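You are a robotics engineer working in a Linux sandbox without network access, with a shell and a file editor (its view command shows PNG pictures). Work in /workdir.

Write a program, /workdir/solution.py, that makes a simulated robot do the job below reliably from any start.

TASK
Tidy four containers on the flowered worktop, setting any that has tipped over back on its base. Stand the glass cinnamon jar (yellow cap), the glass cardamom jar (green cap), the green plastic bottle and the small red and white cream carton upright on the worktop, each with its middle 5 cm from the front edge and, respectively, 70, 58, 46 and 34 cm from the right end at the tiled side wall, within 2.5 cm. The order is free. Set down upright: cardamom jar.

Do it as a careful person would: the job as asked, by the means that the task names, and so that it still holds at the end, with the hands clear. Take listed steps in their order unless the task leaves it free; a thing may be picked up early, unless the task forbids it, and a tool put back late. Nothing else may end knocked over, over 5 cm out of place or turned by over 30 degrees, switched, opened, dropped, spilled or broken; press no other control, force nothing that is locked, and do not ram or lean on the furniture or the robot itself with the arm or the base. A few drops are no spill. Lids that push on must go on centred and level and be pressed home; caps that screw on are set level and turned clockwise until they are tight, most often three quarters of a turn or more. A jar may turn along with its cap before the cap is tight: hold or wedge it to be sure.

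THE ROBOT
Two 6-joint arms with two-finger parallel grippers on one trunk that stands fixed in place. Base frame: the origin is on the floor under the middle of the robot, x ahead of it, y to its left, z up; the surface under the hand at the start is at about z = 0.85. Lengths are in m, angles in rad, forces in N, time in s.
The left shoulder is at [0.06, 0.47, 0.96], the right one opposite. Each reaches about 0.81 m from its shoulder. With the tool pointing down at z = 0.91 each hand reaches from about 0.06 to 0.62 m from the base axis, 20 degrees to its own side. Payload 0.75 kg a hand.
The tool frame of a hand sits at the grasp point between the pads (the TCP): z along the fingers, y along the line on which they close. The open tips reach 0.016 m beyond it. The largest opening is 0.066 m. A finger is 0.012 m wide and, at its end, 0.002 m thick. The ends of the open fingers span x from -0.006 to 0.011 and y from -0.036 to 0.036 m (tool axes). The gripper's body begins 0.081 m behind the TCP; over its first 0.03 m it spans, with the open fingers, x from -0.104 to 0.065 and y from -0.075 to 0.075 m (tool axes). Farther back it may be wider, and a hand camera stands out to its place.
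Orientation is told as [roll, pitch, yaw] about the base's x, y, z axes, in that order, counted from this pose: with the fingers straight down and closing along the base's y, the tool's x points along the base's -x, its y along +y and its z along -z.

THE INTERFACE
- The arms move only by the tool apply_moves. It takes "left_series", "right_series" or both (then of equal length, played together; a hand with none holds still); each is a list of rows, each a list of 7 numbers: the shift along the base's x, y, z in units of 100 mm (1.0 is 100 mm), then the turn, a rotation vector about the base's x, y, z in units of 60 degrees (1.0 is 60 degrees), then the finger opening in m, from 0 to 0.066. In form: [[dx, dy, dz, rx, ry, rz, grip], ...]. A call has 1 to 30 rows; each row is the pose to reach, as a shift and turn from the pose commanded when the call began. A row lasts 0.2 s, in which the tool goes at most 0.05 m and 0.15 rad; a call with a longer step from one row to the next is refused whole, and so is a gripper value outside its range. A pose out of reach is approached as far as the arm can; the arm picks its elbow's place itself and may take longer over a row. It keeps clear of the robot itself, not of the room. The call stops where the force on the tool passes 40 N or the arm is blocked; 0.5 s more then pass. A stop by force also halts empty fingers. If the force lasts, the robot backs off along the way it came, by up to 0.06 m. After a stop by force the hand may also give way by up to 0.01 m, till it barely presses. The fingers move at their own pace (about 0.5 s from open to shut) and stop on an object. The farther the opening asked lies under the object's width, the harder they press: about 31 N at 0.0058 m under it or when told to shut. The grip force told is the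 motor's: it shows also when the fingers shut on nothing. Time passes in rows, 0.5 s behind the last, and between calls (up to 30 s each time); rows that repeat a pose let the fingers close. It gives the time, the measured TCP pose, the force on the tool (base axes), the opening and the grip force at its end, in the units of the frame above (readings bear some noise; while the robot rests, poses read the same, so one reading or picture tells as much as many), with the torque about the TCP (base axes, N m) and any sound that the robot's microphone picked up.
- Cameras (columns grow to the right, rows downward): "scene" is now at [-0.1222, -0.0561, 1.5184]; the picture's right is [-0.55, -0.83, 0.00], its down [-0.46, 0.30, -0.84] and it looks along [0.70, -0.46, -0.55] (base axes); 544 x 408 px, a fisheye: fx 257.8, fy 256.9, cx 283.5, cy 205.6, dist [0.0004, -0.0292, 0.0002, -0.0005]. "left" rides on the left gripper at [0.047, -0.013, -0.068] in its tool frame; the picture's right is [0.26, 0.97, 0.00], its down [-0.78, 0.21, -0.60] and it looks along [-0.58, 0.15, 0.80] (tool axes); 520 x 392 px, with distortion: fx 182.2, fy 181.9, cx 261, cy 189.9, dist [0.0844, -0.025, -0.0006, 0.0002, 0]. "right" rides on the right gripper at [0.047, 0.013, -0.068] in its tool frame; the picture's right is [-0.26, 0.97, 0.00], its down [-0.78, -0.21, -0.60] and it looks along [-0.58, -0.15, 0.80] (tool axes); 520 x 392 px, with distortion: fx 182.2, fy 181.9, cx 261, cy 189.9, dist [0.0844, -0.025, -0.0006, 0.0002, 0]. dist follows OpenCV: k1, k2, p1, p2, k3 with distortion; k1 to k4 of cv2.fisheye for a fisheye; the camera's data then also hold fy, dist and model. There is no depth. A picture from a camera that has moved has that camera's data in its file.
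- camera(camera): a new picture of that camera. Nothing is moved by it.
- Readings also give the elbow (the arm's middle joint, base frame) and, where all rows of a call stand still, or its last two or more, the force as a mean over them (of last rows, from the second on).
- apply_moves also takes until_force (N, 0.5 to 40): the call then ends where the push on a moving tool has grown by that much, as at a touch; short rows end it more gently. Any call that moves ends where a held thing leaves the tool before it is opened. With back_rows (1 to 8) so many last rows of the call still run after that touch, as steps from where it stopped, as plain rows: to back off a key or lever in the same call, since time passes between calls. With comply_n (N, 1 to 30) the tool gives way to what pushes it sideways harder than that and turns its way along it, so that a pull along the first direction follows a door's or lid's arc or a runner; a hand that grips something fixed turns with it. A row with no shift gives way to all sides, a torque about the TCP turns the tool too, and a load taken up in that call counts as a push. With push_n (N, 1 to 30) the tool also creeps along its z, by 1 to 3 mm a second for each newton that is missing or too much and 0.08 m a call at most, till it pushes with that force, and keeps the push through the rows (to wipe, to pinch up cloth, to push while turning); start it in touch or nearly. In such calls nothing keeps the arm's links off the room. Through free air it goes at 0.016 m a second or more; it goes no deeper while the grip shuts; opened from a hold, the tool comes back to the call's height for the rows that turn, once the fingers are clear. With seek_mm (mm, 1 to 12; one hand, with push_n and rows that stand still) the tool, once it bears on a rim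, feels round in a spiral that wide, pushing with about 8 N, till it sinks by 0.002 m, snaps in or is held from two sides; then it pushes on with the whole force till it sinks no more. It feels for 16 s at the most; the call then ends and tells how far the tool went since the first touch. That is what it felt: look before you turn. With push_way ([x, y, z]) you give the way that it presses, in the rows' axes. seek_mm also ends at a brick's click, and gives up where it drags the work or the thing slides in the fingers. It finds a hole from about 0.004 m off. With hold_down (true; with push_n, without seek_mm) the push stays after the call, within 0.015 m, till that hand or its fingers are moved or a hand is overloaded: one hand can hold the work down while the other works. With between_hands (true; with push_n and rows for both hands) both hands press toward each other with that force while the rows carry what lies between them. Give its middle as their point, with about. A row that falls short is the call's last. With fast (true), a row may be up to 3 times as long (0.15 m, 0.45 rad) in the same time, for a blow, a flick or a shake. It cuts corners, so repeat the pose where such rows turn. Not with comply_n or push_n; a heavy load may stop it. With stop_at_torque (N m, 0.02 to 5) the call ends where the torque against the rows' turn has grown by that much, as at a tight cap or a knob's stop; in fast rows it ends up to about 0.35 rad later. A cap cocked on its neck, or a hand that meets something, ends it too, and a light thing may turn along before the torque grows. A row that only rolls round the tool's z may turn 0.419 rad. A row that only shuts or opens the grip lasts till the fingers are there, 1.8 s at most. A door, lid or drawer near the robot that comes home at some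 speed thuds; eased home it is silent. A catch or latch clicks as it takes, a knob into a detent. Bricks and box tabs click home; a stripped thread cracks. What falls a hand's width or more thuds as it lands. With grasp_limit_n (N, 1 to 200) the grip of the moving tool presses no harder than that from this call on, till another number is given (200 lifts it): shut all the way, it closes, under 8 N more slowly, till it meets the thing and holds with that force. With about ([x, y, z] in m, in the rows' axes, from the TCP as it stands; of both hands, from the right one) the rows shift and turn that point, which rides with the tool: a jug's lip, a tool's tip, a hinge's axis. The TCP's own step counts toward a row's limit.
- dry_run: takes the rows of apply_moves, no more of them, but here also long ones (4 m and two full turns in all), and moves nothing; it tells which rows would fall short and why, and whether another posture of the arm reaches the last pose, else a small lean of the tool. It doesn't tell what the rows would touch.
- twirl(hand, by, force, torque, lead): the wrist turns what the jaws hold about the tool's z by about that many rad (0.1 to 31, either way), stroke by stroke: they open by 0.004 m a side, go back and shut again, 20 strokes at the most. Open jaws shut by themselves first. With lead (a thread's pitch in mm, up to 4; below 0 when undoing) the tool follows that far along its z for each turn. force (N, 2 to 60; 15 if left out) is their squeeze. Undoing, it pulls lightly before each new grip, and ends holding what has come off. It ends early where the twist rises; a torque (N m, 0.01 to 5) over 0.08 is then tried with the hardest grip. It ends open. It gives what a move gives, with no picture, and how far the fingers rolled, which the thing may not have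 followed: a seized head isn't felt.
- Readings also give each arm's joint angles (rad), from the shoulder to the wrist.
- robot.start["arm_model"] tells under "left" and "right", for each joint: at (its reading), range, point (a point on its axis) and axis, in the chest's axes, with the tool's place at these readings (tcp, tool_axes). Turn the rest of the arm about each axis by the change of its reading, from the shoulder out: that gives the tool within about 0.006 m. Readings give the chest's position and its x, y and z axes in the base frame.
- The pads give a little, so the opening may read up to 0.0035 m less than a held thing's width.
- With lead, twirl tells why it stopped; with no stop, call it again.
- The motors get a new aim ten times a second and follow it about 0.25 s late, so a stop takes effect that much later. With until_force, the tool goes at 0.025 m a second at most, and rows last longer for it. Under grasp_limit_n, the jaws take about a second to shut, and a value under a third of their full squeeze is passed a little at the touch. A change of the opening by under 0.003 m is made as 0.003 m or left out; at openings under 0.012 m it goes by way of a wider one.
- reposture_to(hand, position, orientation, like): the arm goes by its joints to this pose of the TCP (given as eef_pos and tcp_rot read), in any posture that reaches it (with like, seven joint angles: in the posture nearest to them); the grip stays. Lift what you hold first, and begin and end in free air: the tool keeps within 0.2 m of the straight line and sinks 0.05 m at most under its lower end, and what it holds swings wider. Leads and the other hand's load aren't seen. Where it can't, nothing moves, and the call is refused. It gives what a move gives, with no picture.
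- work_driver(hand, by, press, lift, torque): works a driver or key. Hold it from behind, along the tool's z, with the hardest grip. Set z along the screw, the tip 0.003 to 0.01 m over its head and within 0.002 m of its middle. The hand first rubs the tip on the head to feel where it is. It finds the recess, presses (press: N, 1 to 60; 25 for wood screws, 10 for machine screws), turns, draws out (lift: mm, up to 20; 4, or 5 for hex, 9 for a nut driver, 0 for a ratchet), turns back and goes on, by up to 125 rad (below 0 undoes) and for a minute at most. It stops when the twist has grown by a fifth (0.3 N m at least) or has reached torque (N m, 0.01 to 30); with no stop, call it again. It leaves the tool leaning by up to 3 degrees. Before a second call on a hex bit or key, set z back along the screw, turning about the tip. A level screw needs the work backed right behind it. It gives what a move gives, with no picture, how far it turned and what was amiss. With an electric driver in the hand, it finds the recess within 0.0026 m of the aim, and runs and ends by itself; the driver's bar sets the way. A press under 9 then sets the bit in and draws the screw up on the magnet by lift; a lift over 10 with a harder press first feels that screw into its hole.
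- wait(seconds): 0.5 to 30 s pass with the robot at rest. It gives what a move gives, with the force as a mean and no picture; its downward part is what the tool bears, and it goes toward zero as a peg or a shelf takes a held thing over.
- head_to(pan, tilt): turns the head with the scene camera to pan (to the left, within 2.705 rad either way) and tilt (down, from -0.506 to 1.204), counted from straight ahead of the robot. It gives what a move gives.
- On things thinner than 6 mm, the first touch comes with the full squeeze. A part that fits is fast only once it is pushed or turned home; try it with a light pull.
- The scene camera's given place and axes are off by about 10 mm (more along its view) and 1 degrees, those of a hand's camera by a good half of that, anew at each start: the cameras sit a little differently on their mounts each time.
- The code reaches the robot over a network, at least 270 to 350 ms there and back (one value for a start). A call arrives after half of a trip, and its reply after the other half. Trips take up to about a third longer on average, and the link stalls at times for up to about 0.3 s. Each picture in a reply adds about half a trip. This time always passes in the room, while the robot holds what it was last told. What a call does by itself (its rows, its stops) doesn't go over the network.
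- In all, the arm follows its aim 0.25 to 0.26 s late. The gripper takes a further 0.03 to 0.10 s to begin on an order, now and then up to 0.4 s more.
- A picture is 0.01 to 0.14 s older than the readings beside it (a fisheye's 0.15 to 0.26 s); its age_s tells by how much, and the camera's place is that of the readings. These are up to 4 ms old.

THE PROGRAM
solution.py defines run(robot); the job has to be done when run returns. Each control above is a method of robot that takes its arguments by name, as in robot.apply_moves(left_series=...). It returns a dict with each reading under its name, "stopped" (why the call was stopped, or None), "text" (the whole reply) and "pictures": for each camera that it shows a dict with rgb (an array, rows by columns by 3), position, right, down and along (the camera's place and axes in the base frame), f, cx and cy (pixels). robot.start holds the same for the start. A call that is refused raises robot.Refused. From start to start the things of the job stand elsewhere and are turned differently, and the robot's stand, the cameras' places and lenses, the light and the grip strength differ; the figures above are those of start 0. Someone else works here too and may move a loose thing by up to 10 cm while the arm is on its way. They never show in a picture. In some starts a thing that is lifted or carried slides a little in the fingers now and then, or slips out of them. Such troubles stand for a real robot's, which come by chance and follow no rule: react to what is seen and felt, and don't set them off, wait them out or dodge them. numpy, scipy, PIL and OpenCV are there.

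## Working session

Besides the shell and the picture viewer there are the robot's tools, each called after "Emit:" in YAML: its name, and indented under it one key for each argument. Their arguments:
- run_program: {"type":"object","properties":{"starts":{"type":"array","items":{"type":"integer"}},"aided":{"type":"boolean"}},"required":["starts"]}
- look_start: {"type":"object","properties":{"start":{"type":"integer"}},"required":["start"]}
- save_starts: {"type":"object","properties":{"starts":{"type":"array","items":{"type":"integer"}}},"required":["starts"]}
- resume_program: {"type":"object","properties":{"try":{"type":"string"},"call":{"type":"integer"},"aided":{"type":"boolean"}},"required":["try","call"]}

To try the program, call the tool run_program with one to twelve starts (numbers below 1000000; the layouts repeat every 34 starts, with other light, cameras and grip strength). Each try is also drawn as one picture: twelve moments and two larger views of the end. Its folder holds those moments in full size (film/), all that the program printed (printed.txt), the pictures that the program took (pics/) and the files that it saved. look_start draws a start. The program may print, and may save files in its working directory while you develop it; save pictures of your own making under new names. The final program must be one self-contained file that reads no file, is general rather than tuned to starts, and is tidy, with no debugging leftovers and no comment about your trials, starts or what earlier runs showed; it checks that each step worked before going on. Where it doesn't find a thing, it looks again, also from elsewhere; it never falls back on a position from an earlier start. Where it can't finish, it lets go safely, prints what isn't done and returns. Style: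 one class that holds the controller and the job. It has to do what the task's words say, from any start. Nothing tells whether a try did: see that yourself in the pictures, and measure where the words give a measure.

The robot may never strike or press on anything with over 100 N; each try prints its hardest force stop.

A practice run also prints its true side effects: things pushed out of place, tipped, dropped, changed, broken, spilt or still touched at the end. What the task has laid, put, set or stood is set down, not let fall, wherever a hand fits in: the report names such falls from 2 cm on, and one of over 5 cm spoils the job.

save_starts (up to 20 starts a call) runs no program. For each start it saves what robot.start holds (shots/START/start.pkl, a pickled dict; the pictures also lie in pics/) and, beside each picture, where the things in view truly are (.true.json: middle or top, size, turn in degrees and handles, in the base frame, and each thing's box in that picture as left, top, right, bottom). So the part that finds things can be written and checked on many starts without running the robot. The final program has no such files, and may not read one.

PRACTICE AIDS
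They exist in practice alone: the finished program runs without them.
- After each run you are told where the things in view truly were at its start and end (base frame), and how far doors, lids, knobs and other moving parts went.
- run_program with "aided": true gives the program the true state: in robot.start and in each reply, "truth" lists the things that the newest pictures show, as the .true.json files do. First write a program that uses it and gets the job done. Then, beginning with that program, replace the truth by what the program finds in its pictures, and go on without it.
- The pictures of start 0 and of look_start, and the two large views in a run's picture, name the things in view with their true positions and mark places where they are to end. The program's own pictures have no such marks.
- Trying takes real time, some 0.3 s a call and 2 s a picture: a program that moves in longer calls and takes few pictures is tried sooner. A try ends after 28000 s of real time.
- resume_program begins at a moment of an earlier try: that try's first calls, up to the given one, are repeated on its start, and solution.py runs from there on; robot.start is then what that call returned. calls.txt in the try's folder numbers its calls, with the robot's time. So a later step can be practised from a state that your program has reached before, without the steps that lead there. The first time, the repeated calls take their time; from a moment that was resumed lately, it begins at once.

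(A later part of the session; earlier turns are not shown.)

View /workdir/v/a.png

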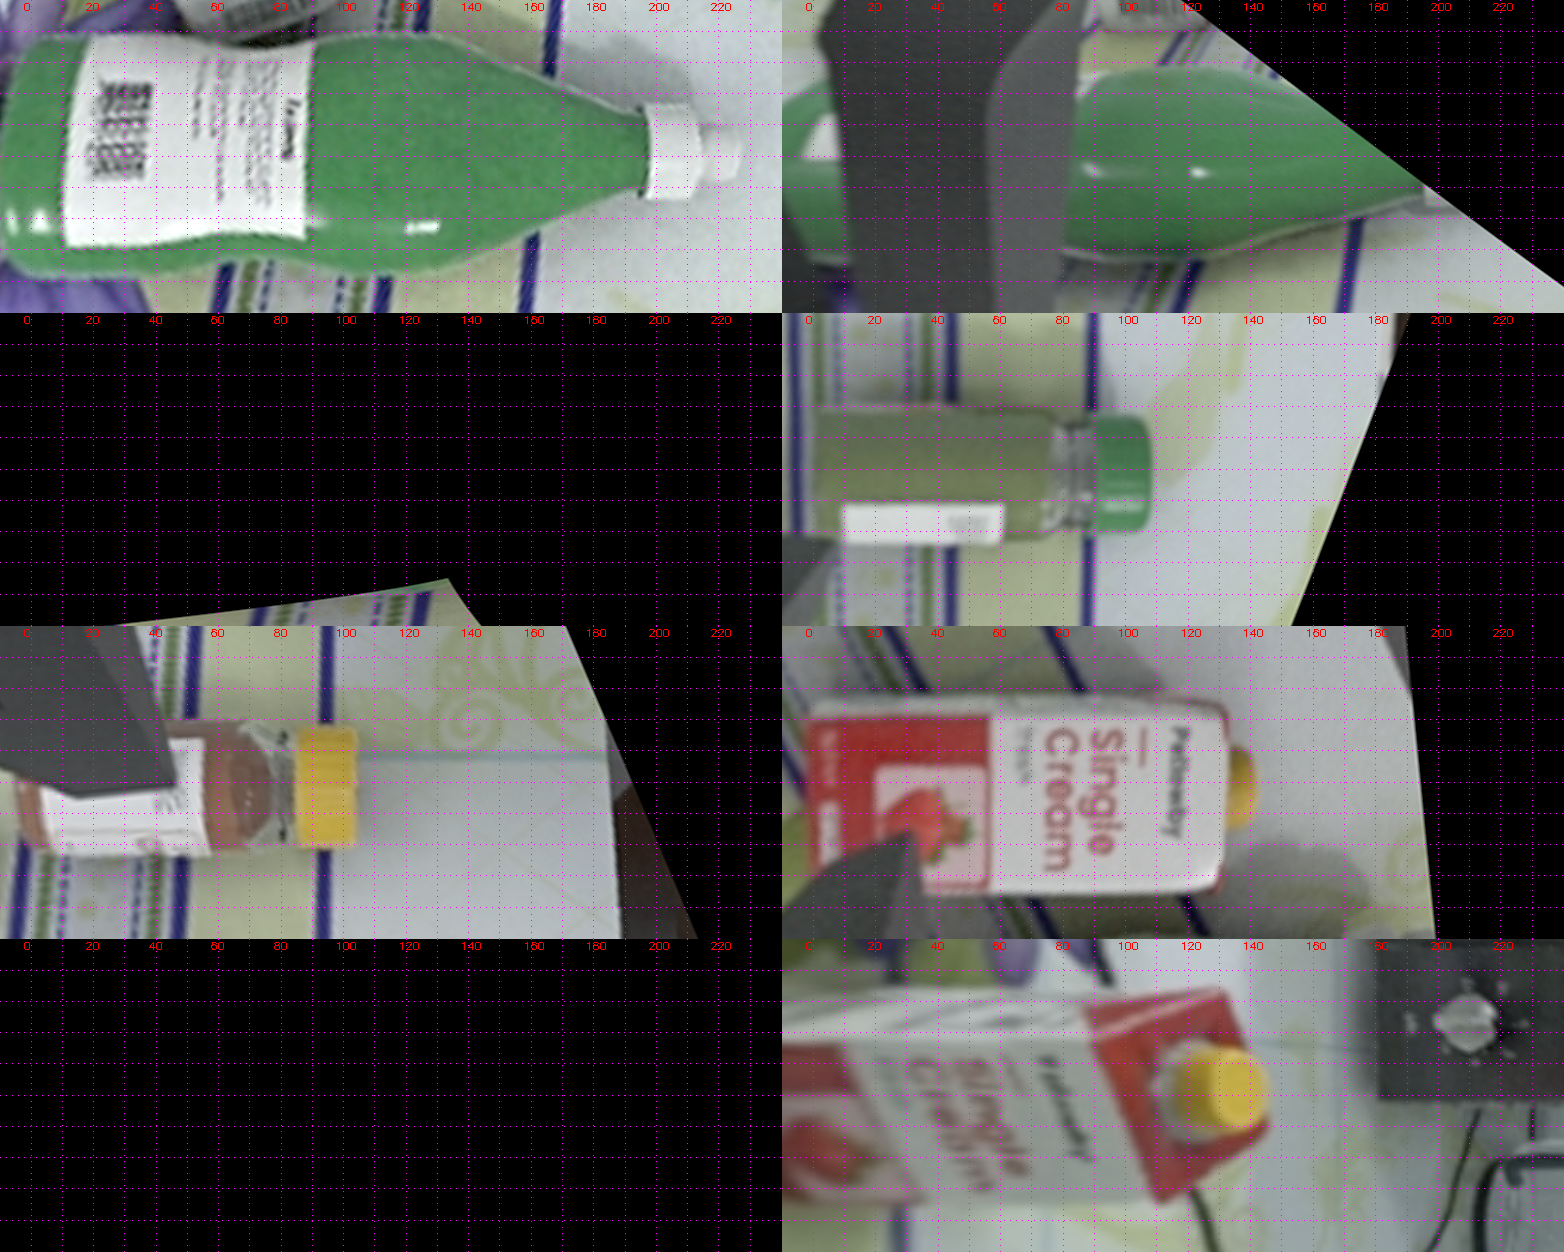

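```bash
cd /workdir; ls; ls dev runs; wc -l dev/core.py; sed -n 1,420p dev/core.py
```

```text
dev
mont.py
pics
runs
shots
solution.py
start0
tab.py
tab2.py
v
dev:
build.sh
core.py
geo.py
probe_head.py
recorder.py
reg.pkl
t1.py
t2.py
t3.py
t4.py
t5.py
t6.py
t7.py
t8.py
t9.py
u1.py

runs:
003_start0
004_start11
004_start20
004_start3
004_start34
005_start3
1237 dev/core.py
"""Stand four containers in a row along the front edge of the flowered worktop.

The head camera is calibrated by turning the head. It measures the worktop's
corner and draws a map of the cloth. Hand pictures are matched to that map,
which tells where the hands truly are. The containers are found by fitting
coloured shapes to the pictures. Each one is gripped, righted just above the
worktop, lowered until it bears, let go and measured again.

Poses are 4 x 4 matrices in the base frame; lengths are in m, angles in rad.
"""
import itertools
from types import SimpleNamespace as Record

import cv2
import numpy as np
from numpy.linalg import inv, norm
from scipy.ndimage import gaussian_filter1d, map_coordinates
from scipy.optimize import least_squares, minimize
from scipy.spatial.transform import Rotation


class WorktopTidier:
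    """The controller of both arms and the job that they do."""

    # The job. Places on the worktop count from its front right corner.
    TOP = 0.85
    FROM_EDGE = 0.05
    NEAR_ENOUGH = 0.014
    MOST_MOVES = 16

    # Containers, the most conspicuous first. A profile runs from the base up:
    # height, half width, half depth, and the look from there to the next height.
    CONTAINERS = (
        dict(name="green bottle", from_wall=0.46, square=False, key=("green", 0.125),
             grip_at=0.203, grip_width=0.030, squeeze=200, heavy=True,
             profile=((0, .035, .022, "green"), (.014, .039, .025, "labelled"),
                      (.092, .039, .025, "green"), (.130, .039, .025, "green"),
                      (.195, .013, .013, "pale"), (.196, .015, .015, "pale"),
                      (.213, .015, .015, "pale"), (.225, .008, .008, None))),
        dict(name="cream carton", from_wall=0.34, square=True, key=("yellow", 0.132),
             grip_at=0.088, grip_width=0.057, squeeze=12, heavy=False,
             profile=((0, .0285, .0285, "printed"), (.056, .0285, .0285, "lettered"),
                      (.120, .0285, .0285, "red"), (.121, .0285, .0285, None),
                      (.121, .016, .016, "clear"), (.126, .0135, .0135, "yellow"),
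                      (.137, .0135, .0135, None))),
        dict(name="cinnamon jar", from_wall=0.70, square=False, key=("yellow", 0.096),
             grip_at=0.057, grip_width=0.043, squeeze=200, heavy=False,
             profile=((0, .0215, .0215, "brown"), (.074, .0215, .0215, "clear"),
                      (.085, .0195, .0195, "yellow"), (.103, .0195, .0195, None))),
        dict(name="cardamom jar", from_wall=0.58, square=False, key=("green", 0.096),
             grip_at=0.057, grip_width=0.043, squeeze=200, heavy=False,
             profile=((0, .0215, .0215, "olive"), (.074, .0215, .0215, "clear"),
                      (.085, .0195, .0195, "green"), (.103, .0195, .0195, None))),
    )
    LOOKS = (None, "clear", "yellow", "green", "red", "pale", "labelled", "printed",
             "lettered", "brown", "olive")

    # Boxes (two corners, from the worktop's corner) that the arms stay out of.
    KEEP_OUT = np.array([
        [[-1.0, -1.0, -1.0], [1.0, 0.0, 2.0]],     # side wall
        [[0.48, -1.0, -1.0], [1.0, 3.0, 0.29]],    # microwave and the back row
        [[0.28, 0.85, -1.0], [1.0, 3.0, 0.35]],    # blender and crockery
        [[0.33, -1.0, -1.0], [1.0, 0.06, 0.21]],   # plugs and their leads
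    ])
    CELL = 0.002          # of the map of the cloth
    LITTER_HEIGHT = 0.016

    # Joints: heading, upper arm from the vertical, elbow bend, forearm roll, wrist
    # bend, tool roll. A nearly straight elbow would read its friction as a great force.
    JOINT_LOW = np.array([-2.3, -1.3, 0.50, -2.9, 0.20, -2.98])
    JOINT_HIGH = np.array([2.3, 1.35, 2.70, 2.9, 2.15, 2.98])
    JOINT_EASE = np.array([0.2, 0.2, 0.45, 0.3, 0.25, 0.2])
    PARKED = np.array([0.0, -0.45, 1.25, 0.0, 1.35, 0.0])
    TOOL_DOWN = np.diag([-1.0, 1.0, -1.0, 1.0])
    OPEN = 0.066
    PAD = (0.002, 0.0, 0.003)          # middle of the pads, tool frame
    FREE, LADEN, GENTLE = (0.04, 0.12), (0.016, 0.07), (0.008, 0.04)    # m and rad a row
    HOVER, NEAR = 0.085, 0.045         # stops on the way to a grip
    CARRY_HEIGHT = 0.012
    LEAST_GAP, EASY_GAP = 0.004, 0.03

    # The hand in its tool frame; for a finger, y counts outward from its pad.
    FINGER_OUTLINE = np.array([[.016, .0156, -.0155], [.0101, 0, .016],
                               [-.0002, 0, .016], [-.0188, .0052, -.0355]])
    FINGER_BALLS = np.array([
        [x, y, z, radius] for xs, y, z, radius in (
            ((.001, .009), .0015, .0145, .0015), ((-.001, .009), .004, .004, .004),
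            ((-.003, .009), .008, -.012, .007), ((-.007, .009), .015, -.032, .012),
            ((-.008, .008), .023, -.055, .019), ((-.012, .012), .021, -.080, .021))
        for x in xs])
    BODY_BALLS = np.array(
        [[x, y, -.102, .022] for x in (-.018, .018) for y in (-.045, -.015, .015, .045)]
        + [[0, 0, -.135, .04], [0, 0, -.17, .04], [-.05, 0, -.125, .025],
           [-.083, 0, -.115, .03], [.035, 0, -.10, .018]])

    def __init__(self, robot):
        self.robot = robot
        self.state = robot.start
        self.random = np.random.default_rng(0)
        self.arms = [self.make_arm(side) for side in ("right", "left")]
        self.things = [self.make_thing(spec) for spec in self.CONTAINERS]
        self.head_mount = np.eye(4)
        self.white = {}
        self.corner = None
        self.cells = self.cloth_sum = self.cloth_weight = self.litter = None

    def make_arm(self, side):
        model = self.state["arm_model"][side]
        points = np.array([*np.array(model["point"])[[1, 3, 5]], model["tcp"]])
        camera = self.make_view(self.state["pictures"][side])
        camera.pose = inv(self.read_pose(side)) @ camera.pose
        return Record(side=side, shoulder=self.shift(points[0] + self.state["chest position"]),
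                      links=norm(np.diff(points, axis=0), axis=1), camera=camera,
                      mount=None, error=np.zeros(18), sightings=[], lag=np.zeros(6),
                      grip=self.OPEN, held=None, hold=None)

    def make_thing(self, spec):
        thing = Record(**spec, pose=None, goal=None, failures=0)
        thing.sections = np.array([section[:3] for section in thing.profile])
        thing.looks = [self.LOOKS.index(section[3]) for section in thing.profile[:-1]]
        angles = np.linspace(0, 2 * np.pi, 8 if thing.square else 16, endpoint=False)
        ring = np.column_stack([np.cos(angles), np.sin(angles)])
        if thing.square:
            ring /= abs(ring).max(axis=1, keepdims=True)
        thing.rings = np.array([[[x * wide, y * deep, height] for x, y in ring]
                                for height, wide, deep in thing.sections])
        thing.middle = np.array([0, 0, thing.sections[-1, 0] / 2])
        return thing

    # ------------------------------------------------------------------ geometry

    @staticmethod
    def shift(offset):
        offset = np.asarray(offset, float)
        pose = np.tile(np.eye(4), offset.shape[:-1] + (1, 1))
        pose[..., :3, 3] = offset
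        return pose

    @staticmethod
    def rotation(vector):
        vector = np.asarray(vector, float)
        pose = np.tile(np.eye(4), (vector.size // 3, 1, 1))
        pose[:, :3, :3] = Rotation.from_rotvec(vector.reshape(-1, 3)).as_matrix()
        return pose.reshape(vector.shape[:-1] + (4, 4))

    def turn(self, axis, angle):
        return self.rotation(np.multiply.outer(angle, np.eye(3)["xyz".index(axis)]))

    def motion(self, six):
        """The pose given by a shift and a rotation vector."""
        return self.shift(six[:3]) @ self.rotation(six[3:])

    @staticmethod
    def difference(pose, origin):
        """Shift and rotation vector, in base axes, that lead from origin to pose."""
        turn = pose[..., :3, :3] @ np.swapaxes(origin[..., :3, :3], -1, -2)
        return np.concatenate([pose[..., :3, 3] - origin[..., :3, 3],
                               Rotation.from_matrix(turn).as_rotvec()], axis=-1)

    @staticmethod
    def apply(pose, points):
        """Points moved by one pose, or a list of points by each of many poses."""
        offset = pose[:3, 3] if pose.ndim == 2 else pose[..., None, :3, 3]
        return np.asarray(points) @ np.swapaxes(pose[..., :3, :3], -1, -2) + offset

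    @staticmethod
    def ramp(value, zero, one):
        return np.clip((value - zero) / (one - zero), 0, 1)

    def grid(self, frame, xs, ys):
        x, y = np.meshgrid(xs, ys, indexing="ij")
        return self.apply(frame, np.stack([x, y, np.zeros_like(x)], axis=-1))

    # ------------------------------------------------------------------- cameras

    def make_view(self, picture):
        pose = self.shift(picture["position"])
        axes = np.column_stack([picture[axis] for axis in ("right", "down", "along")])
        pose[:3, :3] = Rotation.from_matrix(axes).as_matrix()
        return Record(rgb=picture["rgb"], pose=pose, fisheye=picture.get("model") == "fisheye",
                      focal=np.array([picture["f"], picture.get("fy", picture["f"])]),
                      centre=np.array([picture["cx"], picture["cy"]]),
                      dist=np.array(picture.get("dist", np.zeros(5)), float))

    @staticmethod
    def placed(view, pose):
        return Record(**{**vars(view), "pose": pose})

    @staticmethod
    def project(view, points):
        """Pixels of points, and whether they lie in the picture."""
        x, y, z = np.moveaxis((points - view.pose[:3, 3]) @ view.pose[:3, :3], -1, 0)
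        k, off_axis = view.dist, np.hypot(x, y) + 1e-12
        angle = np.arctan2(off_axis, z)
        if view.fisheye:
            s = angle ** 2
            gain = angle * (1 + s * (k[0] + s * (k[1] + s * (k[2] + s * k[3])))) / off_axis
            x, y = x * gain, y * gain
        else:
            z = np.maximum(z, off_axis / 1.9)
            x, y = x / z, y / z
            s = x * x + y * y
            gain = 1 + s * (k[0] + s * (k[1] + s * k[4])) + 2 * (k[2] * y + k[3] * x)
            x, y = x * gain + k[3] * s, y * gain + k[2] * s
        u, v = x * view.focal[0] + view.centre[0], y * view.focal[1] + view.centre[1]
        rows, columns = view.rgb.shape[:2]
        inside = (angle < 1.06) & (u >= 0) & (u <= columns - 1) & (v >= 0) & (v <= rows - 1)
        return np.stack([u, v], axis=-1), inside

    def on_level(self, view, pixels, height=0.0):
        """Where the rays of pixels meet the level at this height over the worktop."""
        flat = ((np.asarray(pixels, float) - view.centre) / view.focal).reshape(-1, 1, 2)
        undistort = cv2.fisheye.undistortPoints if view.fisheye else cv2.undistortPoints
        flat = undistort(flat, np.eye(3), view.dist)[:, 0]
        rays = np.column_stack([flat, np.ones(len(flat))]) @ view.pose[:3, :3].T
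        eye = view.pose[:3, 3]
        return eye + rays * (self.TOP + height - eye[2]) / np.minimum(rays[:, 2:], -1e-6)

    def sample(self, view, image, cells):
        """An image of the view spread over a grid of points, and where it is valid."""
        pixels, inside = self.project(view, cells)
        return cv2.remap(image, pixels.astype(np.float32), None, cv2.INTER_LINEAR), inside

    @staticmethod
    def blur(image, sigma):
        return cv2.GaussianBlur(image.astype(np.float32), (0, 0), sigma)

    @staticmethod
    def grow(mask, size):
        return cv2.dilate(mask.astype(np.uint8), np.ones((size, size), np.uint8)) > 0

    def photo(self, camera):
        return self.make_view(self.robot.camera(camera=camera)["pictures"][camera])

    def scene_view(self):
        """A new head picture, with the arms masked."""
        view = self.photo("scene")
        view.pose = view.pose @ self.head_mount
        hidden = np.zeros(view.rgb.shape[:2], np.uint8)
        for arm in self.arms:
            centres, radii = self.balls(arm, self.joints(arm), self.opening(arm))
            sizes = view.focal[0] * radii / norm(centres - view.pose[:3, 3], axis=1)
            for (u, v), size in zip(self.project(view, centres)[0], sizes):
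                cv2.circle(hidden, (round(u), round(v)), round(1.15 * size + 1), 1, -1)
        view.free = hidden == 0
        return self.read_colours(view, "scene")

    def hand_view(self, arm, raw=None):
        """A hand picture with its true place, which also refines the arm's model."""
        raw = raw or self.photo(arm.side)
        joints = self.solve_links(arm, inv(arm.shoulder) @ raw.pose @ inv(arm.camera.pose))
        view = self.placed(raw, self.tool_pose(arm, joints) @ arm.mount)
        view.free = ~self.finger_mask(arm)
        pose = self.match_cloth(view, tries=2 if arm.sightings else 16)
        if pose is not None:
            view.pose = pose
            if arm.held is None:
                arm.sightings.append((joints, pose @ inv(arm.mount)))
                self.fit_arm(arm)
        return self.read_colours(view, arm.side)

    def finger_outline(self, opening, side):
        return (self.FINGER_OUTLINE + [0, opening / 2, 0]) * [1, side, 1]

    def finger_mask(self, arm):
        view = self.placed(arm.camera, arm.mount)
        mask = np.zeros(view.rgb.shape[:2], np.uint8)
        for side in (-1, 1):
            a, b, c, d = self.project(view, self.finger_outline(self.opening(arm), side))[0]
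            wedge = [b + 8 * (a - b), b, c, c + 8 * (d - c), view.centre + [side * 2000, 2000]]
            cv2.fillPoly(mask, [np.array(wedge, np.int32)], 1)
        mask[int(0.86 * len(mask)):] = 1
        return self.grow(mask, 7)

    def read_colours(self, view, camera):
        """Give the view, for each pixel and look, the evidence (-1 to 1) of that look."""
        if camera not in self.white:
            colours, inside = self.sample(view, view.rgb * view.free[..., None], self.cells)
            colours = colours[inside & (colours.min(axis=-1) > 0)]
            order = np.argsort(colours.min(axis=1))
            self.white[camera] = np.median(colours[order[len(order) // 2:]], axis=0)
        colour = (view.rgb / self.white[camera] + 0.03).astype(np.float32)
        r, g, b = np.moveaxis(np.log(colour), -1, 0)
        redness, warmth, light = r - g, (r + g) / 2 - b, colour.max(axis=-1)
        ramp = self.ramp
        yellow = ramp(warmth, .4, .8) * ramp(redness, .02, .14) * ramp(warmth - 2 * redness, 0, .2)
        green = ramp(redness, -.12, -.36) * ramp(warmth, -.08, .05) * ramp(warmth + redness, .3, .1)
        red = ramp(redness, .15, .5) * ramp(warmth, 0, .12) * (1 - yellow)
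        brown = (ramp(redness, .07, .2) * ramp(redness, .7, .5) * ramp(warmth, .05, .17)
                 * ramp(light, .27, .36) * (1 - yellow))
        olive = (ramp(warmth, .17, .3) * ramp(warmth, .65, .5) * ramp(abs(redness + .07), .15, .07)
                 * ramp(light, .8, .62))
        pale = ramp(np.hypot(redness, warmth), .2, .08)
        label = 0.55 * pale * ramp(light, .55, .8)
        likeness = dict(
            yellow=yellow, green=green, red=red, pale=0.5 * pale, labelled=green + 0.55 * pale,
            printed=red + 0.5 * np.maximum(pale, ramp(redness, .05, .15) * (1 - red)),
            lettered=0.55 * pale + 0.4 * ramp(redness, .05, .15) * (1 - pale) * (warmth > -.05),
            brown=brown + label, olive=olive + label)
        view.area = view.free * self.pixel_weight(view)
        view.evidence = np.stack([(2 * np.minimum(likeness.get(look, 0.5), 1) - 1) * view.area
                                  for look in self.LOOKS], axis=-1)
        view.dark = (light < 0.42) & (warmth > -0.05)
        return view

    def pixel_weight(self, view):
        """About the area, in cm^2, that a pixel covers; the blurred head camera counts less."""
        size = 100 * max(view.pose[2, 3] - self.TOP, 0.14) / view.focal[0]
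        if view.fisheye:
            return 0.6 * size ** 2
        v, u = np.indices(view.rgb.shape[:2])
        slant = (np.hypot(u - view.centre[0], v - view.centre[1]) / view.focal[0]) ** 2
        return size ** 2 / (1 + slant)

    # --------------------------------------------------------------- calibration

    def measure_worktop(self):
        """Calibrate the head camera and find the worktop's corner; True if that worked."""
        for pan in (-0.2, -0.4, 0.0):
            views = []
            for aside, tilt in ((0.6, 0.9), (0, 0.35), (-0.7, 0.9), (0, 1.2), (0, 0.9)):
                self.robot.head_to(pan=pan + aside, tilt=tilt)
                views.append(self.photo("scene"))
            home = views.pop()
            rough = self.find_corner(home)
            if rough is not None:
                self.head_mount = self.fit_head_mount(home, views, rough)
                self.corner = self.find_corner(self.placed(home, home.pose @ self.head_mount))
            if self.corner is not None:
                self.cells = self.grid(self.corner, np.arange(0, 0.49, self.CELL),
                                       np.arange(0, 1.15, self.CELL))
                self.cloth_sum = np.zeros(self.cells.shape, np.float32)
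                self.cloth_weight = np.zeros(self.cells.shape[:2], np.float32)
                for thing in self.things:
                    thing.goal = self.apply(self.corner, [self.FROM_EDGE, thing.from_wall, 0])
                return True
        return False

    def find_corner(self, view):
        """The frame of the corner where the front edge meets the side wall, or None."""
        image = view.rgb.astype(np.float32) + 5
        xs, ys = np.arange(0.08, 0.65, 0.001), np.arange(-0.4, 0.3, 0.005)

        def frame(yaw):
            return self.shift([0, 0, self.TOP]) @ self.turn("z", yaw)

        def across(yaw):
            return np.median(self.sample(view, image, self.grid(frame(yaw), xs, ys))[0], axis=1)

        # The stripes run along the edge. Coming from the robot, the dark cupboards
        # give way to the slab's grey front, and that to the lighter cloth.
        yaw = max(np.arange(-0.2, 0.2, 0.0025), key=lambda a: np.diff(across(a), axis=0).var())
        colours = across(yaw)
        light = colours[:, 2] > 0.45 * np.percentile(colours[:, 2], 90)
        slab = np.argmax(np.convolve(light, np.ones(50), "valid") == 50)
        step = gaussian_filter1d(colours[:, 1], 2, order=1)
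        edge = xs[slab + 12 + np.argmax(step[slab + 12:slab + 32])]

        # The yellow stripes end at the wall, where there is a dark joint.
        ys = np.arange(-0.3, -1.0, -0.001)
        strip = self.grid(frame(yaw), edge + np.arange(0.01, 0.25, 0.002), ys)
        r, g, b = np.moveaxis(np.log(self.sample(view, image, strip)[0] + 1), -1, 0)
        stripes = np.argsort(np.median((r - b)[:, :250], axis=1))[-30:]
        yellow = np.percentile((r - b)[stripes], 70, axis=0)
        on_cloth, on_wall = np.percentile(yellow, [85, 25])
        end = np.argmax(np.cumsum(np.sign(yellow - (on_cloth + on_wall) / 2) + 0.3))
        if slab == 0 or on_cloth - on_wall < 0.1 or not 30 < end < len(ys) - 30:
            return None
        joint = gaussian_filter1d(np.median(g, axis=0), 3, order=2)
        wall = ys[end - 8 + np.argmax(joint[end - 8:end + 12])]
        return frame(yaw) @ self.shift([edge, wall, 0])

    def fit_head_mount(self, home, others, corner):
        """The camera's offset on the head that makes the cloth agree in all pictures."""
        cell, margin = 0.003, 0.1
        frame = corner @ self.shift([-margin, -margin, 0])
        cells = self.grid(frame, np.arange(0, 0.7, cell), np.arange(0, 1.6, cell))
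        spread = np.array([0.012, 0.012, 0.02, 0.02, 0.02, 0.02])

        def pattern(view):
            grey, inside = self.sample(view, np.log(view.rgb.mean(axis=-1) + 12), cells)
            detail = 128 + 250 * (self.blur(grey, 1) - self.blur(grey, 6))
            return np.clip(detail, 0, 255).astype(np.uint8), ~self.grow(~inside, 29)

        def pixels(view, spots):
            flat = np.column_stack([spots[:, ::-1] * cell, np.zeros(len(spots))])
            return self.project(view, self.apply(frame, flat))[0]

        def mounted(view, offset):
            return self.placed(view, view.pose @ self.motion(offset))

        def misfit(offset, matches):
            errors = [self.project(mounted(view, offset),
                                   self.on_level(mounted(home, offset), here))[0] - there
                      for view, here, there in matches]
            return np.append(np.concatenate(errors) / 0.2, offset / spread)

        bare = self.bare_cloth(self.apply(inv(corner), cells), 0.03)
        offset = np.zeros(6)
        for levels in (2, 1, 0):
            first, valid = pattern(mounted(home, offset))
            spots = cv2.goodFeaturesToTrack(first, 400, 0.002, 7, blockSize=9,
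                                            mask=(bare & valid).astype(np.uint8))[:, 0]
            matches = []
            for view in others:
                second, valid = pattern(mounted(view, offset))
                found, good, _ = cv2.calcOpticalFlowPyrLK(first, second, spots, None,
                                                          winSize=(21, 21), maxLevel=levels)
                good = (good[:, 0] > 0) & valid[tuple(spots.astype(int).T[::-1])]
                if good.any():
                    matches.append((view, pixels(mounted(home, offset), spots[good]),
                                    pixels(mounted(view, offset), found[good])))
            offset = least_squares(misfit, offset, args=(matches,), x_scale=spread,
                                   loss="soft_l1" if levels == 2 else "cauchy").x
        return self.motion(offset)

    def bare_cloth(self, places, margin):
        """Which places, counted from the corner, lie clear of the edge and the fittings."""
        return (places[..., 0] > margin) & (self.room_gap(places) > margin)
```

```bash
cd /workdir; sed -n 420,830p dev/core.py
```

```text
    def fit_hand_mount(self, arm, images):
        """The hand camera's true pose in the tool frame, from the open fingers' outline."""
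        points, ahead = [], []
        for side in (-1, 1):
            corners = self.finger_outline(self.opening(arm), side)
            for a, b, count in zip(corners, corners[1:], (12, 4, 14)):
                for share in (np.arange(count) + 1) / (count + 1):
                    points.append(a + share * (b - a))
                    ahead.append(a + (share + 0.01 * side) * (b - a))
        points, camera = np.array(points), arm.camera
        along = self.project(camera, np.array(ahead))[0] - self.project(camera, points)[0]
        outward = along[:, ::-1] * [-1, 1] / norm(along, axis=1, keepdims=True)
        grey = np.mean(images, axis=(0, 3))

        def contrast(image, pixels, reach):
            outer, inner = (map_coordinates(image, (pixels + way * outward).T[::-1], order=1,
                                            mode="nearest").T for way in (reach, -reach))
            return outer - inner

        def outline(offset):
            return self.project(self.placed(camera, camera.pose @ self.motion(offset)), points)[0]

        def misfit(offset, edges):
            return np.append(((outline(offset) - edges) * outward).sum(axis=1) / 0.3,
                             offset / 0.007)

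        shifts = 0.0015 * np.array(list(itertools.product(range(-9, 10), range(-9, 10),
                                                          range(-18, 19))))
        pixels = self.project(camera, points - (shifts @ camera.pose[:3, :3].T)[:, None])[0]
        merit = np.clip(contrast(self.blur(np.log(grey + 10), 1.5), pixels, 3), -0.1, 0.6)
        offset = np.append(shifts[merit.mean(axis=1).argmax()], np.zeros(3))
        for _ in range(3):
            pixels = outline(offset) + np.linspace(-4, 4, 41)[:, None, None] * outward
            sharpest = contrast(self.blur(grey, 0.8), pixels, 1).argmax(axis=0)
            offset = least_squares(misfit, offset, loss="cauchy", x_scale=0.003,
                                   args=(pixels[sharpest, np.arange(len(points))],)).x
        return camera.pose @ self.motion(offset)

    def open_cloth(self, view):
        """The pixels that neither the robot nor a container covers."""
        covered = np.zeros(view.free.shape, bool)
        for thing in self.found():
            covered |= self.silhouette(view, thing)
        return view.free & ~self.grow(covered, 5 if view.fisheye else 13)

    def map_cloth(self, view):
        """Add a head picture to the map of the cloth and note the small things on it."""
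        colours, inside = self.sample(view, np.log(view.rgb + np.float32(15)), self.cells)
        seen = self.sample(view, self.open_cloth(view).astype(np.float32), self.cells)[0] > 0.99
        seen &= inside & self.bare_cloth(self.apply(inv(self.corner), self.cells), 0.008)
        self.cloth_sum[seen] = 0.5 * self.cloth_sum[seen] + colours[seen]
        self.cloth_weight[seen] = 0.5 * self.cloth_weight[seen] + 1
        dark = seen & (self.sample(view, view.dark.astype(np.float32), self.cells)[0] > 0.7)
        self.litter = self.CELL * cv2.distanceTransform((~dark).astype(np.uint8), cv2.DIST_L2, 3)

    def match_cloth(self, view, tries):
        """The camera pose at which a hand picture agrees with the map, or None."""
        usable = self.open_cloth(view).astype(np.float32)
        guess = view.pose
        for _ in range(tries):
            pose, agreement = guess, 0
            for sigma, stride in ((10, 5), (5, 3), (2.5, 2), (1.5, 1)):
                pose, agreement = self.align(self.placed(view, pose), usable, guess, sigma, stride)
            if agreement > 0.78:
                return pose
            guess = view.pose @ self.rotation(self.random.normal(0, 0.04, 3))
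        return None

    def align(self, view, usable, guess, sigma, stride):
        """Gauss-Newton steps on the camera pose at one level of detail."""
        cells, weight = self.cells[::stride, ::stride], self.blur(self.cloth_weight, 0.4 * stride)
        cloth = self.blur(self.cloth_sum, 0.4 * stride) / (weight[..., None] + 1e-6)
        cloth, mapped = cloth[::stride, ::stride], self.cloth_weight[::stride, ::stride] > 0
        image = np.log(self.blur(view.rgb, 0.6 + 0.6 * stride) + 15)
        prior = np.diag(np.repeat([0.01, 0.05], 3) ** -2.0)

        def detail(colours, mask):
            fine, coarse = (self.blur(colours * mask[..., None], s)
                            / (self.blur(mask, s)[..., None] + 1e-6)
                            for s in (sigma / stride, 4 * sigma / stride))
            return fine - coarse

        for _ in range(2 + stride):
            seen, inside = self.sample(view, np.dstack([image, usable]), cells)
            rays = cells - view.pose[:3, 3]
            sharp = (rays ** 2).sum(axis=-1) < -0.007 * view.focal[0] * rays[..., 2]
            mask = inside & mapped & sharp & (seen[..., 3] > 0.99)
            inner = ~self.grow(~mask, 3)
            if inner.sum() * stride ** 2 < 1500:
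                return view.pose, 0
            a, b = detail(seen[..., :3], mask), detail(cloth, mask)
            a *= b[inner].std() / a[inner].std()
            dx, dy = (slope[inner] for slope in
                      np.gradient((a + b) / 2, self.CELL * stride, axis=(0, 1)))
            rays = (rays[inner] @ self.corner[:3, :3])[:, None]
            slope = np.stack([dx, dy, -(dx * rays[..., 0] + dy * rays[..., 1]) / rays[..., 2]], -1)
            axes = self.corner[:3, :3].T
            jacobian = np.dstack([slope @ axes, np.cross(rays, slope) @ axes]).reshape(-1, 6)
            error = (a - b)[inner].ravel()
            noise = max(1.5 * np.median(abs(error)), 0.01)
            weighted = jacobian.T / ((noise ** 2 + (error / 4) ** 2) * 40 * (sigma / stride) ** 2)
            step = 1.2 * np.linalg.solve(
                weighted @ jacobian + prior,
                weighted @ error - prior @ self.difference(view.pose, guess))
            view.pose = self.nudged(view.pose, step)
        return view.pose, np.corrcoef(a[inner].ravel(), b[inner].ravel())[0, 1]

    def nudged(self, pose, six, about=(0, 0, 0)):
        """The pose shifted and turned, in base axes, about one of its own points."""
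        pivot = self.apply(pose, about)
        return self.shift(pivot) @ self.motion(six) @ self.shift(-pivot) @ pose

    def fit_arm(self, arm):
        """Fit the offsets of joints, shoulder and tool; the newest sighting counts most."""
        joints, poses = (np.array(column) for column in zip(*arm.sightings))
        noise = np.tile(np.repeat([0.001, 0.004], 3), (len(joints), 1))
        noise[-1] /= 3
        spread = np.array([.02, .01, .01, .05, .05, .03, *[.006] * 6, *[.003] * 3, *[.01] * 3])

        def misfit(error):
            model = self.tool_pose(Record(**{**vars(arm), "error": error}), joints)
            return np.append(self.difference(model, poses) / noise, error / spread)

        arm.error = least_squares(misfit, arm.error, x_scale=spread).x

    # ---------------------------------------------------- finding the containers

    def found(self, but=None):
        return [thing for thing in self.things if thing.pose is not None and thing is not but]

    @staticmethod
    def upright(pose):
        return pose[2, 2] > 0.9

    def paint(self, view, thing, pose, zoom=1):
        """Draw a container: the rows and columns of its box, and the look of each pixel."""
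        pixels, inside = self.project(view, self.apply(pose, thing.rings))
        pixels = (pixels + 0.5) * zoom - 0.5
        size = np.array(view.rgb.shape[1::-1]) * zoom
        low = np.clip(pixels.min(axis=(0, 1)).astype(int), 0, size - 1)
        high = np.clip(pixels.max(axis=(0, 1)).astype(int) + 2, low + 1, size)
        looks = np.zeros((high - low)[::-1], np.uint8)
        if inside.any():
            corners = ((pixels - low) * 16).astype(np.int32)
            eye = (view.pose[:3, 3] - pose[:3, 3]) @ pose[:3, 2]
            heights = thing.sections[:, 0]
            for k in np.argsort(-np.maximum(heights[:-1] - eye, eye - heights[1:])):
                if thing.looks[k]:
                    hull = cv2.convexHull(corners[k:k + 2].reshape(-1, 2))
                    cv2.fillConvexPoly(looks, hull, thing.looks[k], shift=4)
        return np.arange(low[1], high[1])[:, None] // zoom, np.arange(low[0], high[0]) // zoom, looks

    def silhouette(self, view, thing):
        rows, columns, looks = self.paint(view, thing, thing.pose)
        mask = np.zeros(view.rgb.shape[:2], bool)
        mask[rows, columns] = looks > 0
        return mask

    def support(self, views, thing, pose):
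        """The evidence for a container at this pose, and the area of it that is in view."""
        evidence = area = 0.0
        for view in views:
            zoom = 4 if view.fisheye else 1
            rows, columns, looks = self.paint(view, thing, pose, zoom)
            evidence += view.evidence[rows, columns, looks].sum() / zoom ** 2
            area += view.area[rows, columns][looks > 0].sum() / zoom ** 2
        return evidence, area

    def refine(self, views, thing, pose):
        """The best pose near this one that rests on the worktop in the same way."""
        def moved(x):
            return self.nudged(pose, np.array([x[0], x[1], 0, 0, 0, 20 * x[2]]),
                               (0, 0, 0.8 * thing.key[1]))

        best = np.zeros(3)
        for reach in (0.008, -0.003):
            best = self.descend(lambda x: -self.support(views, thing, moved(x))[0], best, reach)
        return moved(best)

    @staticmethod
    def descend(cost, start, reach):
        simplex = np.vstack([start, start + reach * np.eye(len(start))])
        return minimize(cost, start, method="Nelder-Mead", options=dict(
            initial_simplex=simplex, xatol=2e-4, fatol=np.inf, maxfev=120)).x

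    def guesses(self, view, thing):
        """Standing and lying poses that put the container's key colour on a patch of it."""
        look, height = thing.key
        patches = self.blur(view.evidence[..., self.LOOKS.index(look)] > 0,
                            2 if view.fisheye else 6)
        peaks = (patches > 0.2) & (patches == cv2.dilate(patches, np.ones((15, 15), np.uint8)))
        centres = cv2.connectedComponentsWithStats(self.grow(peaks, 7).astype(np.uint8))[3][1:]
        for pixel in centres:
            for tilt, level, yaws in ((0, height, np.arange(0, np.pi, 0.4)),
                                      (np.pi / 2, thing.sections[:, 2].max(),
                                       np.arange(0, 2 * np.pi, 0.26))):
                spot = self.on_level(view, pixel, level)[0]
                if self.bare_cloth(self.apply(inv(self.corner), spot) + [0.06, 0, 0], 0) or \
                        self.bare_cloth(self.apply(inv(self.corner), spot), 0):
                    yield (self.shift(spot) @ self.turn("z", yaws) @ self.turn("x", tilt)
                           @ self.shift([0, 0, -height]))

    def locate(self, views, thing):
        """Where the views show the container; its last pose if that is hidden; or None."""
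        def merit(pose):
            return self.support(views, thing, pose)[0]

        starts = [max(poses, key=merit) for view in views for poses in self.guesses(view, thing)]
        starts = sorted(starts, key=merit)[-3:]
        if thing.pose is not None:
            evidence, area = self.support(views, thing, thing.pose)
            if area < 6:
                return thing.pose
            starts.append(thing.pose)
        if not starts:
            return None
        pose = max((self.refine(views, thing, start) for start in starts), key=merit)
        evidence, area = self.support(views, thing, pose)
        return pose if evidence > max(1.0, 0.12 * area) else None

    def without(self, view, things):
        """The view with these containers blanked out."""
        rest = np.ones(view.free.shape, bool)
        for thing in things:
            rest &= ~self.grow(self.silhouette(view, thing), 3)
        return Record(**{**vars(view), "area": view.area * rest,
                         "evidence": view.evidence * rest[..., None]})

    def update(self, views):
        """Locate all loose containers; each explains its pixels away for the later ones."""
        for thing in self.things:
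            if not any(arm.held is thing for arm in self.arms):
                thing.pose = self.locate(views, thing)
            if thing.pose is not None:
                views = [self.without(view, [thing]) for view in views]

    def survey(self):
        """Look at the whole worktop with the arms clear, and by hand for what is missing."""
        self.park()
        view = self.scene_view()
        self.update([view])
        self.map_cloth(view)
        for arm in self.arms:
            if len(self.found()) < len(self.things):
                views = self.look_around(arm)
                self.park()
                self.update([self.scene_view(), *views])

    def look_around(self, arm):
        """Hand pictures from high over the worktop; the first ones calibrate the hand."""
        inward = -np.sign(arm.shoulder[1, 3])
        photos = []
        for ahead, aside, lean, roll in ((0.24, 0.20, 0.25, 0.0), (0.20, 0.36, -0.2, 0.9)):
            place = arm.shoulder[:3, 3] + [ahead, inward * aside, 0.16]
            pose = (self.shift(place) @ self.turn("y", lean) @ self.turn("z", inward * roll)
                    @ self.TOOL_DOWN)
            if self.travel(arm, self.solve(arm, pose)):
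                self.state = self.robot.wait(seconds=0.5)
                photos.append(self.photo(arm.side))
        if arm.mount is None:
            arm.mount = self.fit_hand_mount(arm, [view.rgb for view in (arm.camera, *photos)])
        return [self.hand_view(arm, photo) for photo in photos]

    def check_hold(self, arm):
        """Measure how the held container sits: it can slide and swivel between the pads."""
        thing = arm.held
        thing.pose = self.tool_pose(arm) @ arm.hold
        views = [self.hand_view(arm), self.scene_view()]
        tool = views[0].pose @ inv(arm.mount)
        self.update(views[1:])

        def seated(x):
            return tool @ self.motion(np.array([x[0], 0, x[1], 0, 15 * x[2], 0])) @ arm.hold

        def cost(x):
            return 60 * norm(x) - self.support(views, thing, seated(x))[0]

        starts = 0.01 * np.array(list(itertools.product((-1, 0, 1), (-1, 0, 1), range(-4, 5))))
        best = min(starts, key=cost)
        for reach in (0.005, -0.003):
            best = self.descend(cost, best, reach)
        thing.pose = seated(best)
        arm.hold = inv(self.tool_pose(arm)) @ thing.pose

    # ---------------------------------------------------------------- kinematics

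    def read_pose(self, side):
        turn = Rotation.from_euler("xyz", self.state[side + "_tcp_rot"]).as_rotvec()
        return self.shift(self.state[side + "_eef_pos"]) @ self.rotation(turn) @ self.TOOL_DOWN

    def opening(self, arm):
        return self.state[arm.side + "_gripper_width"]

    def joints(self, arm):
        return self.solve_links(arm, inv(arm.shoulder) @ self.read_pose(arm.side))

    def chain(self, arm, joints):
        """Poses of the elbow, the wrist and the tool, seen from the shoulder."""
        q = np.moveaxis(joints, -1, 0)
        upper, fore, hand = (self.shift([0, 0, length]) for length in arm.links)
        elbow = self.turn("z", q[0]) @ self.turn("y", q[1]) @ upper
        wrist = elbow @ self.turn("y", q[2]) @ fore
        tool = wrist @ self.turn("z", q[3]) @ self.turn("y", q[4]) @ self.turn("z", q[5]) @ hand
        return elbow, wrist, tool

    def solve_links(self, arm, tool):
        """The inverse of chain; out of reach, the elbow comes out straight."""
        upper, fore, hand = arm.links
        x, y, z = np.moveaxis(tool[..., :3, 3] - hand * tool[..., :3, 2], -1, 0)
        heading = np.arctan2(y, x)
        bend = np.arccos(np.clip((x * x + y * y + z * z - upper ** 2 - fore ** 2)
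                                 / (2 * upper * fore), -1, 1))
        lean = (np.arctan2(np.hypot(x, y), z)
                - np.arctan2(fore * np.sin(bend), upper + fore * np.cos(bend)))
        m = self.turn("y", -lean - bend) @ self.turn("z", -heading) @ tool
        return np.stack([heading, lean, bend, np.arctan2(m[..., 1, 2], m[..., 0, 2]),
                         np.arccos(np.clip(m[..., 2, 2], -1, 1)),
                         np.arctan2(m[..., 2, 1], -m[..., 2, 0])], axis=-1)

    def tool_pose(self, arm, joints=None):
        """Where the tool truly is at these joint readings (or at the present ones)."""
        joints = self.joints(arm) if joints is None else joints
        return (arm.shoulder @ self.motion(arm.error[6:12])
                @ self.chain(arm, joints + arm.error[:6])[2] @ self.motion(arm.error[12:]))

    def solve(self, arm, pose):
        """The joint readings at which the tool truly has this pose."""
        tool = (inv(arm.shoulder @ self.motion(arm.error[6:12])) @ pose
                @ inv(self.motion(arm.error[12:])))
        return self.solve_links(arm, tool) - arm.error[:6]

    # -------------------------------------------------------------------- motion

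    def command(self, arm, steps, **options):
        """Play shifts and turns; True if the arm was neither stopped nor short of reach."""
        rows = [[*(10 * step[:3]).tolist(), *(3 / np.pi * step[3:]).tolist(), arm.grip]
                for step in steps]
        self.state = self.robot.apply_moves(**{arm.side + "_series": rows}, **options)
        if self.state["stopped"] or "out of reach" in self.state["text"]:
            arm.lag = np.zeros(6)
            return False
        return True

    def set_grip(self, arm, opening, squeeze=200):
        arm.grip = opening
        self.command(arm, np.zeros((4, 6)), grasp_limit_n=squeeze)

    def lead(self, arm, path):
        """The commands that make the soft joints, which trail by their friction, follow a path."""
        reach = norm(self.chain(arm, path)[1][:, :2, 3], axis=1)
        commands = [path[0] + arm.lag]
        for joints, step, radius in zip(path[1:], np.diff(path, axis=0), reach):
            rising = np.array([0.004, -0.002, 0.003, 0.004, 0.005, 0.005])
            falling = -np.array([0.003, 0.006 + 0.065 * radius, 0.016, 0.004, 0.004, 0.005])
            share = self.ramp(abs(step), 0.0001, 0.0008)
            arm.lag = arm.lag + share * (np.where(step > 0, rising, falling) - arm.lag)
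            commands.append(joints + arm.lag)
        return np.array(commands)

    @staticmethod
    def resample(path, marks, wanted):
        return np.column_stack([np.interp(wanted, marks, column) for column in path.T])

    def subdivide(self, path, step):
        marks = np.append(0, np.cumsum(abs(np.diff(path, axis=0)).max(axis=1) + 1e-9))
        return self.resample(path, marks, np.linspace(0, marks[-1], int(marks[-1] / step) + 2))

    def follow(self, arm, path, speed):
        """Move through these joint readings, easing in and out; True if all went well."""
        path = self.lead(arm, self.subdivide(np.vstack([self.joints(arm), path]), 0.03))
        poses = self.chain(arm, path)[2]
        steps = norm(self.difference(poses[1:], poses[:-1]).reshape(-1, 2, 3), axis=2)
        marks = np.append(0, np.cumsum((steps / speed).max(axis=1) + 1e-9))
        ends = np.linspace(0, marks[-1], int(marks[-1] / 25) + 2)
        for begin, end in zip(ends, ends[1:]):
            rows = np.arange(int(end - begin) + 3)
            pace = np.minimum(np.minimum(rows + 1, rows[::-1] + 1), 3)
            shares = np.concatenate([[0], np.cumsum(pace) / pace.sum(), [1]])
            poses = self.chain(arm, self.resample(path, marks, begin + (end - begin) * shares))[2]
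            if not self.command(arm, self.difference(poses[1:], poses[0])):
                return False
        return True

    def line(self, arm, pose):
        """Joint readings along the straight way from the tool's pose to this one."""
        start = self.tool_pose(arm)
        way = self.difference(pose, start)
        return self.solve(arm, np.array([self.nudged(start, way * share)
                                         for share in np.linspace(0, 1, 9)]))

    def reach(self, arm, pose, within=np.inf):
        """Go straight to a pose, then take up what the joints fell short by."""
        path = self.line(arm, pose)
        if not self.possible(path, slack=0.04) or not self.follow(arm, path, self.GENTLE):
            return False
        for _ in range(3):
            if norm(self.difference(pose, self.tool_pose(arm))[:3]) < within:
                break
            joints = self.joints(arm)
            wanted = np.where(abs(path[-1] - joints) > 0.0025, path[-1], joints)
            if not self.follow(arm, wanted, self.GENTLE):
                return False
        return True

    def travel(self, arm, goal):
        """Take the empty hand to these joint readings by a clear way."""
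        start = self.joints(arm)
        if abs(goal - start).max() < 0.08:
            return True
        shares = self.random.uniform(0, 1, (150, 1))
```

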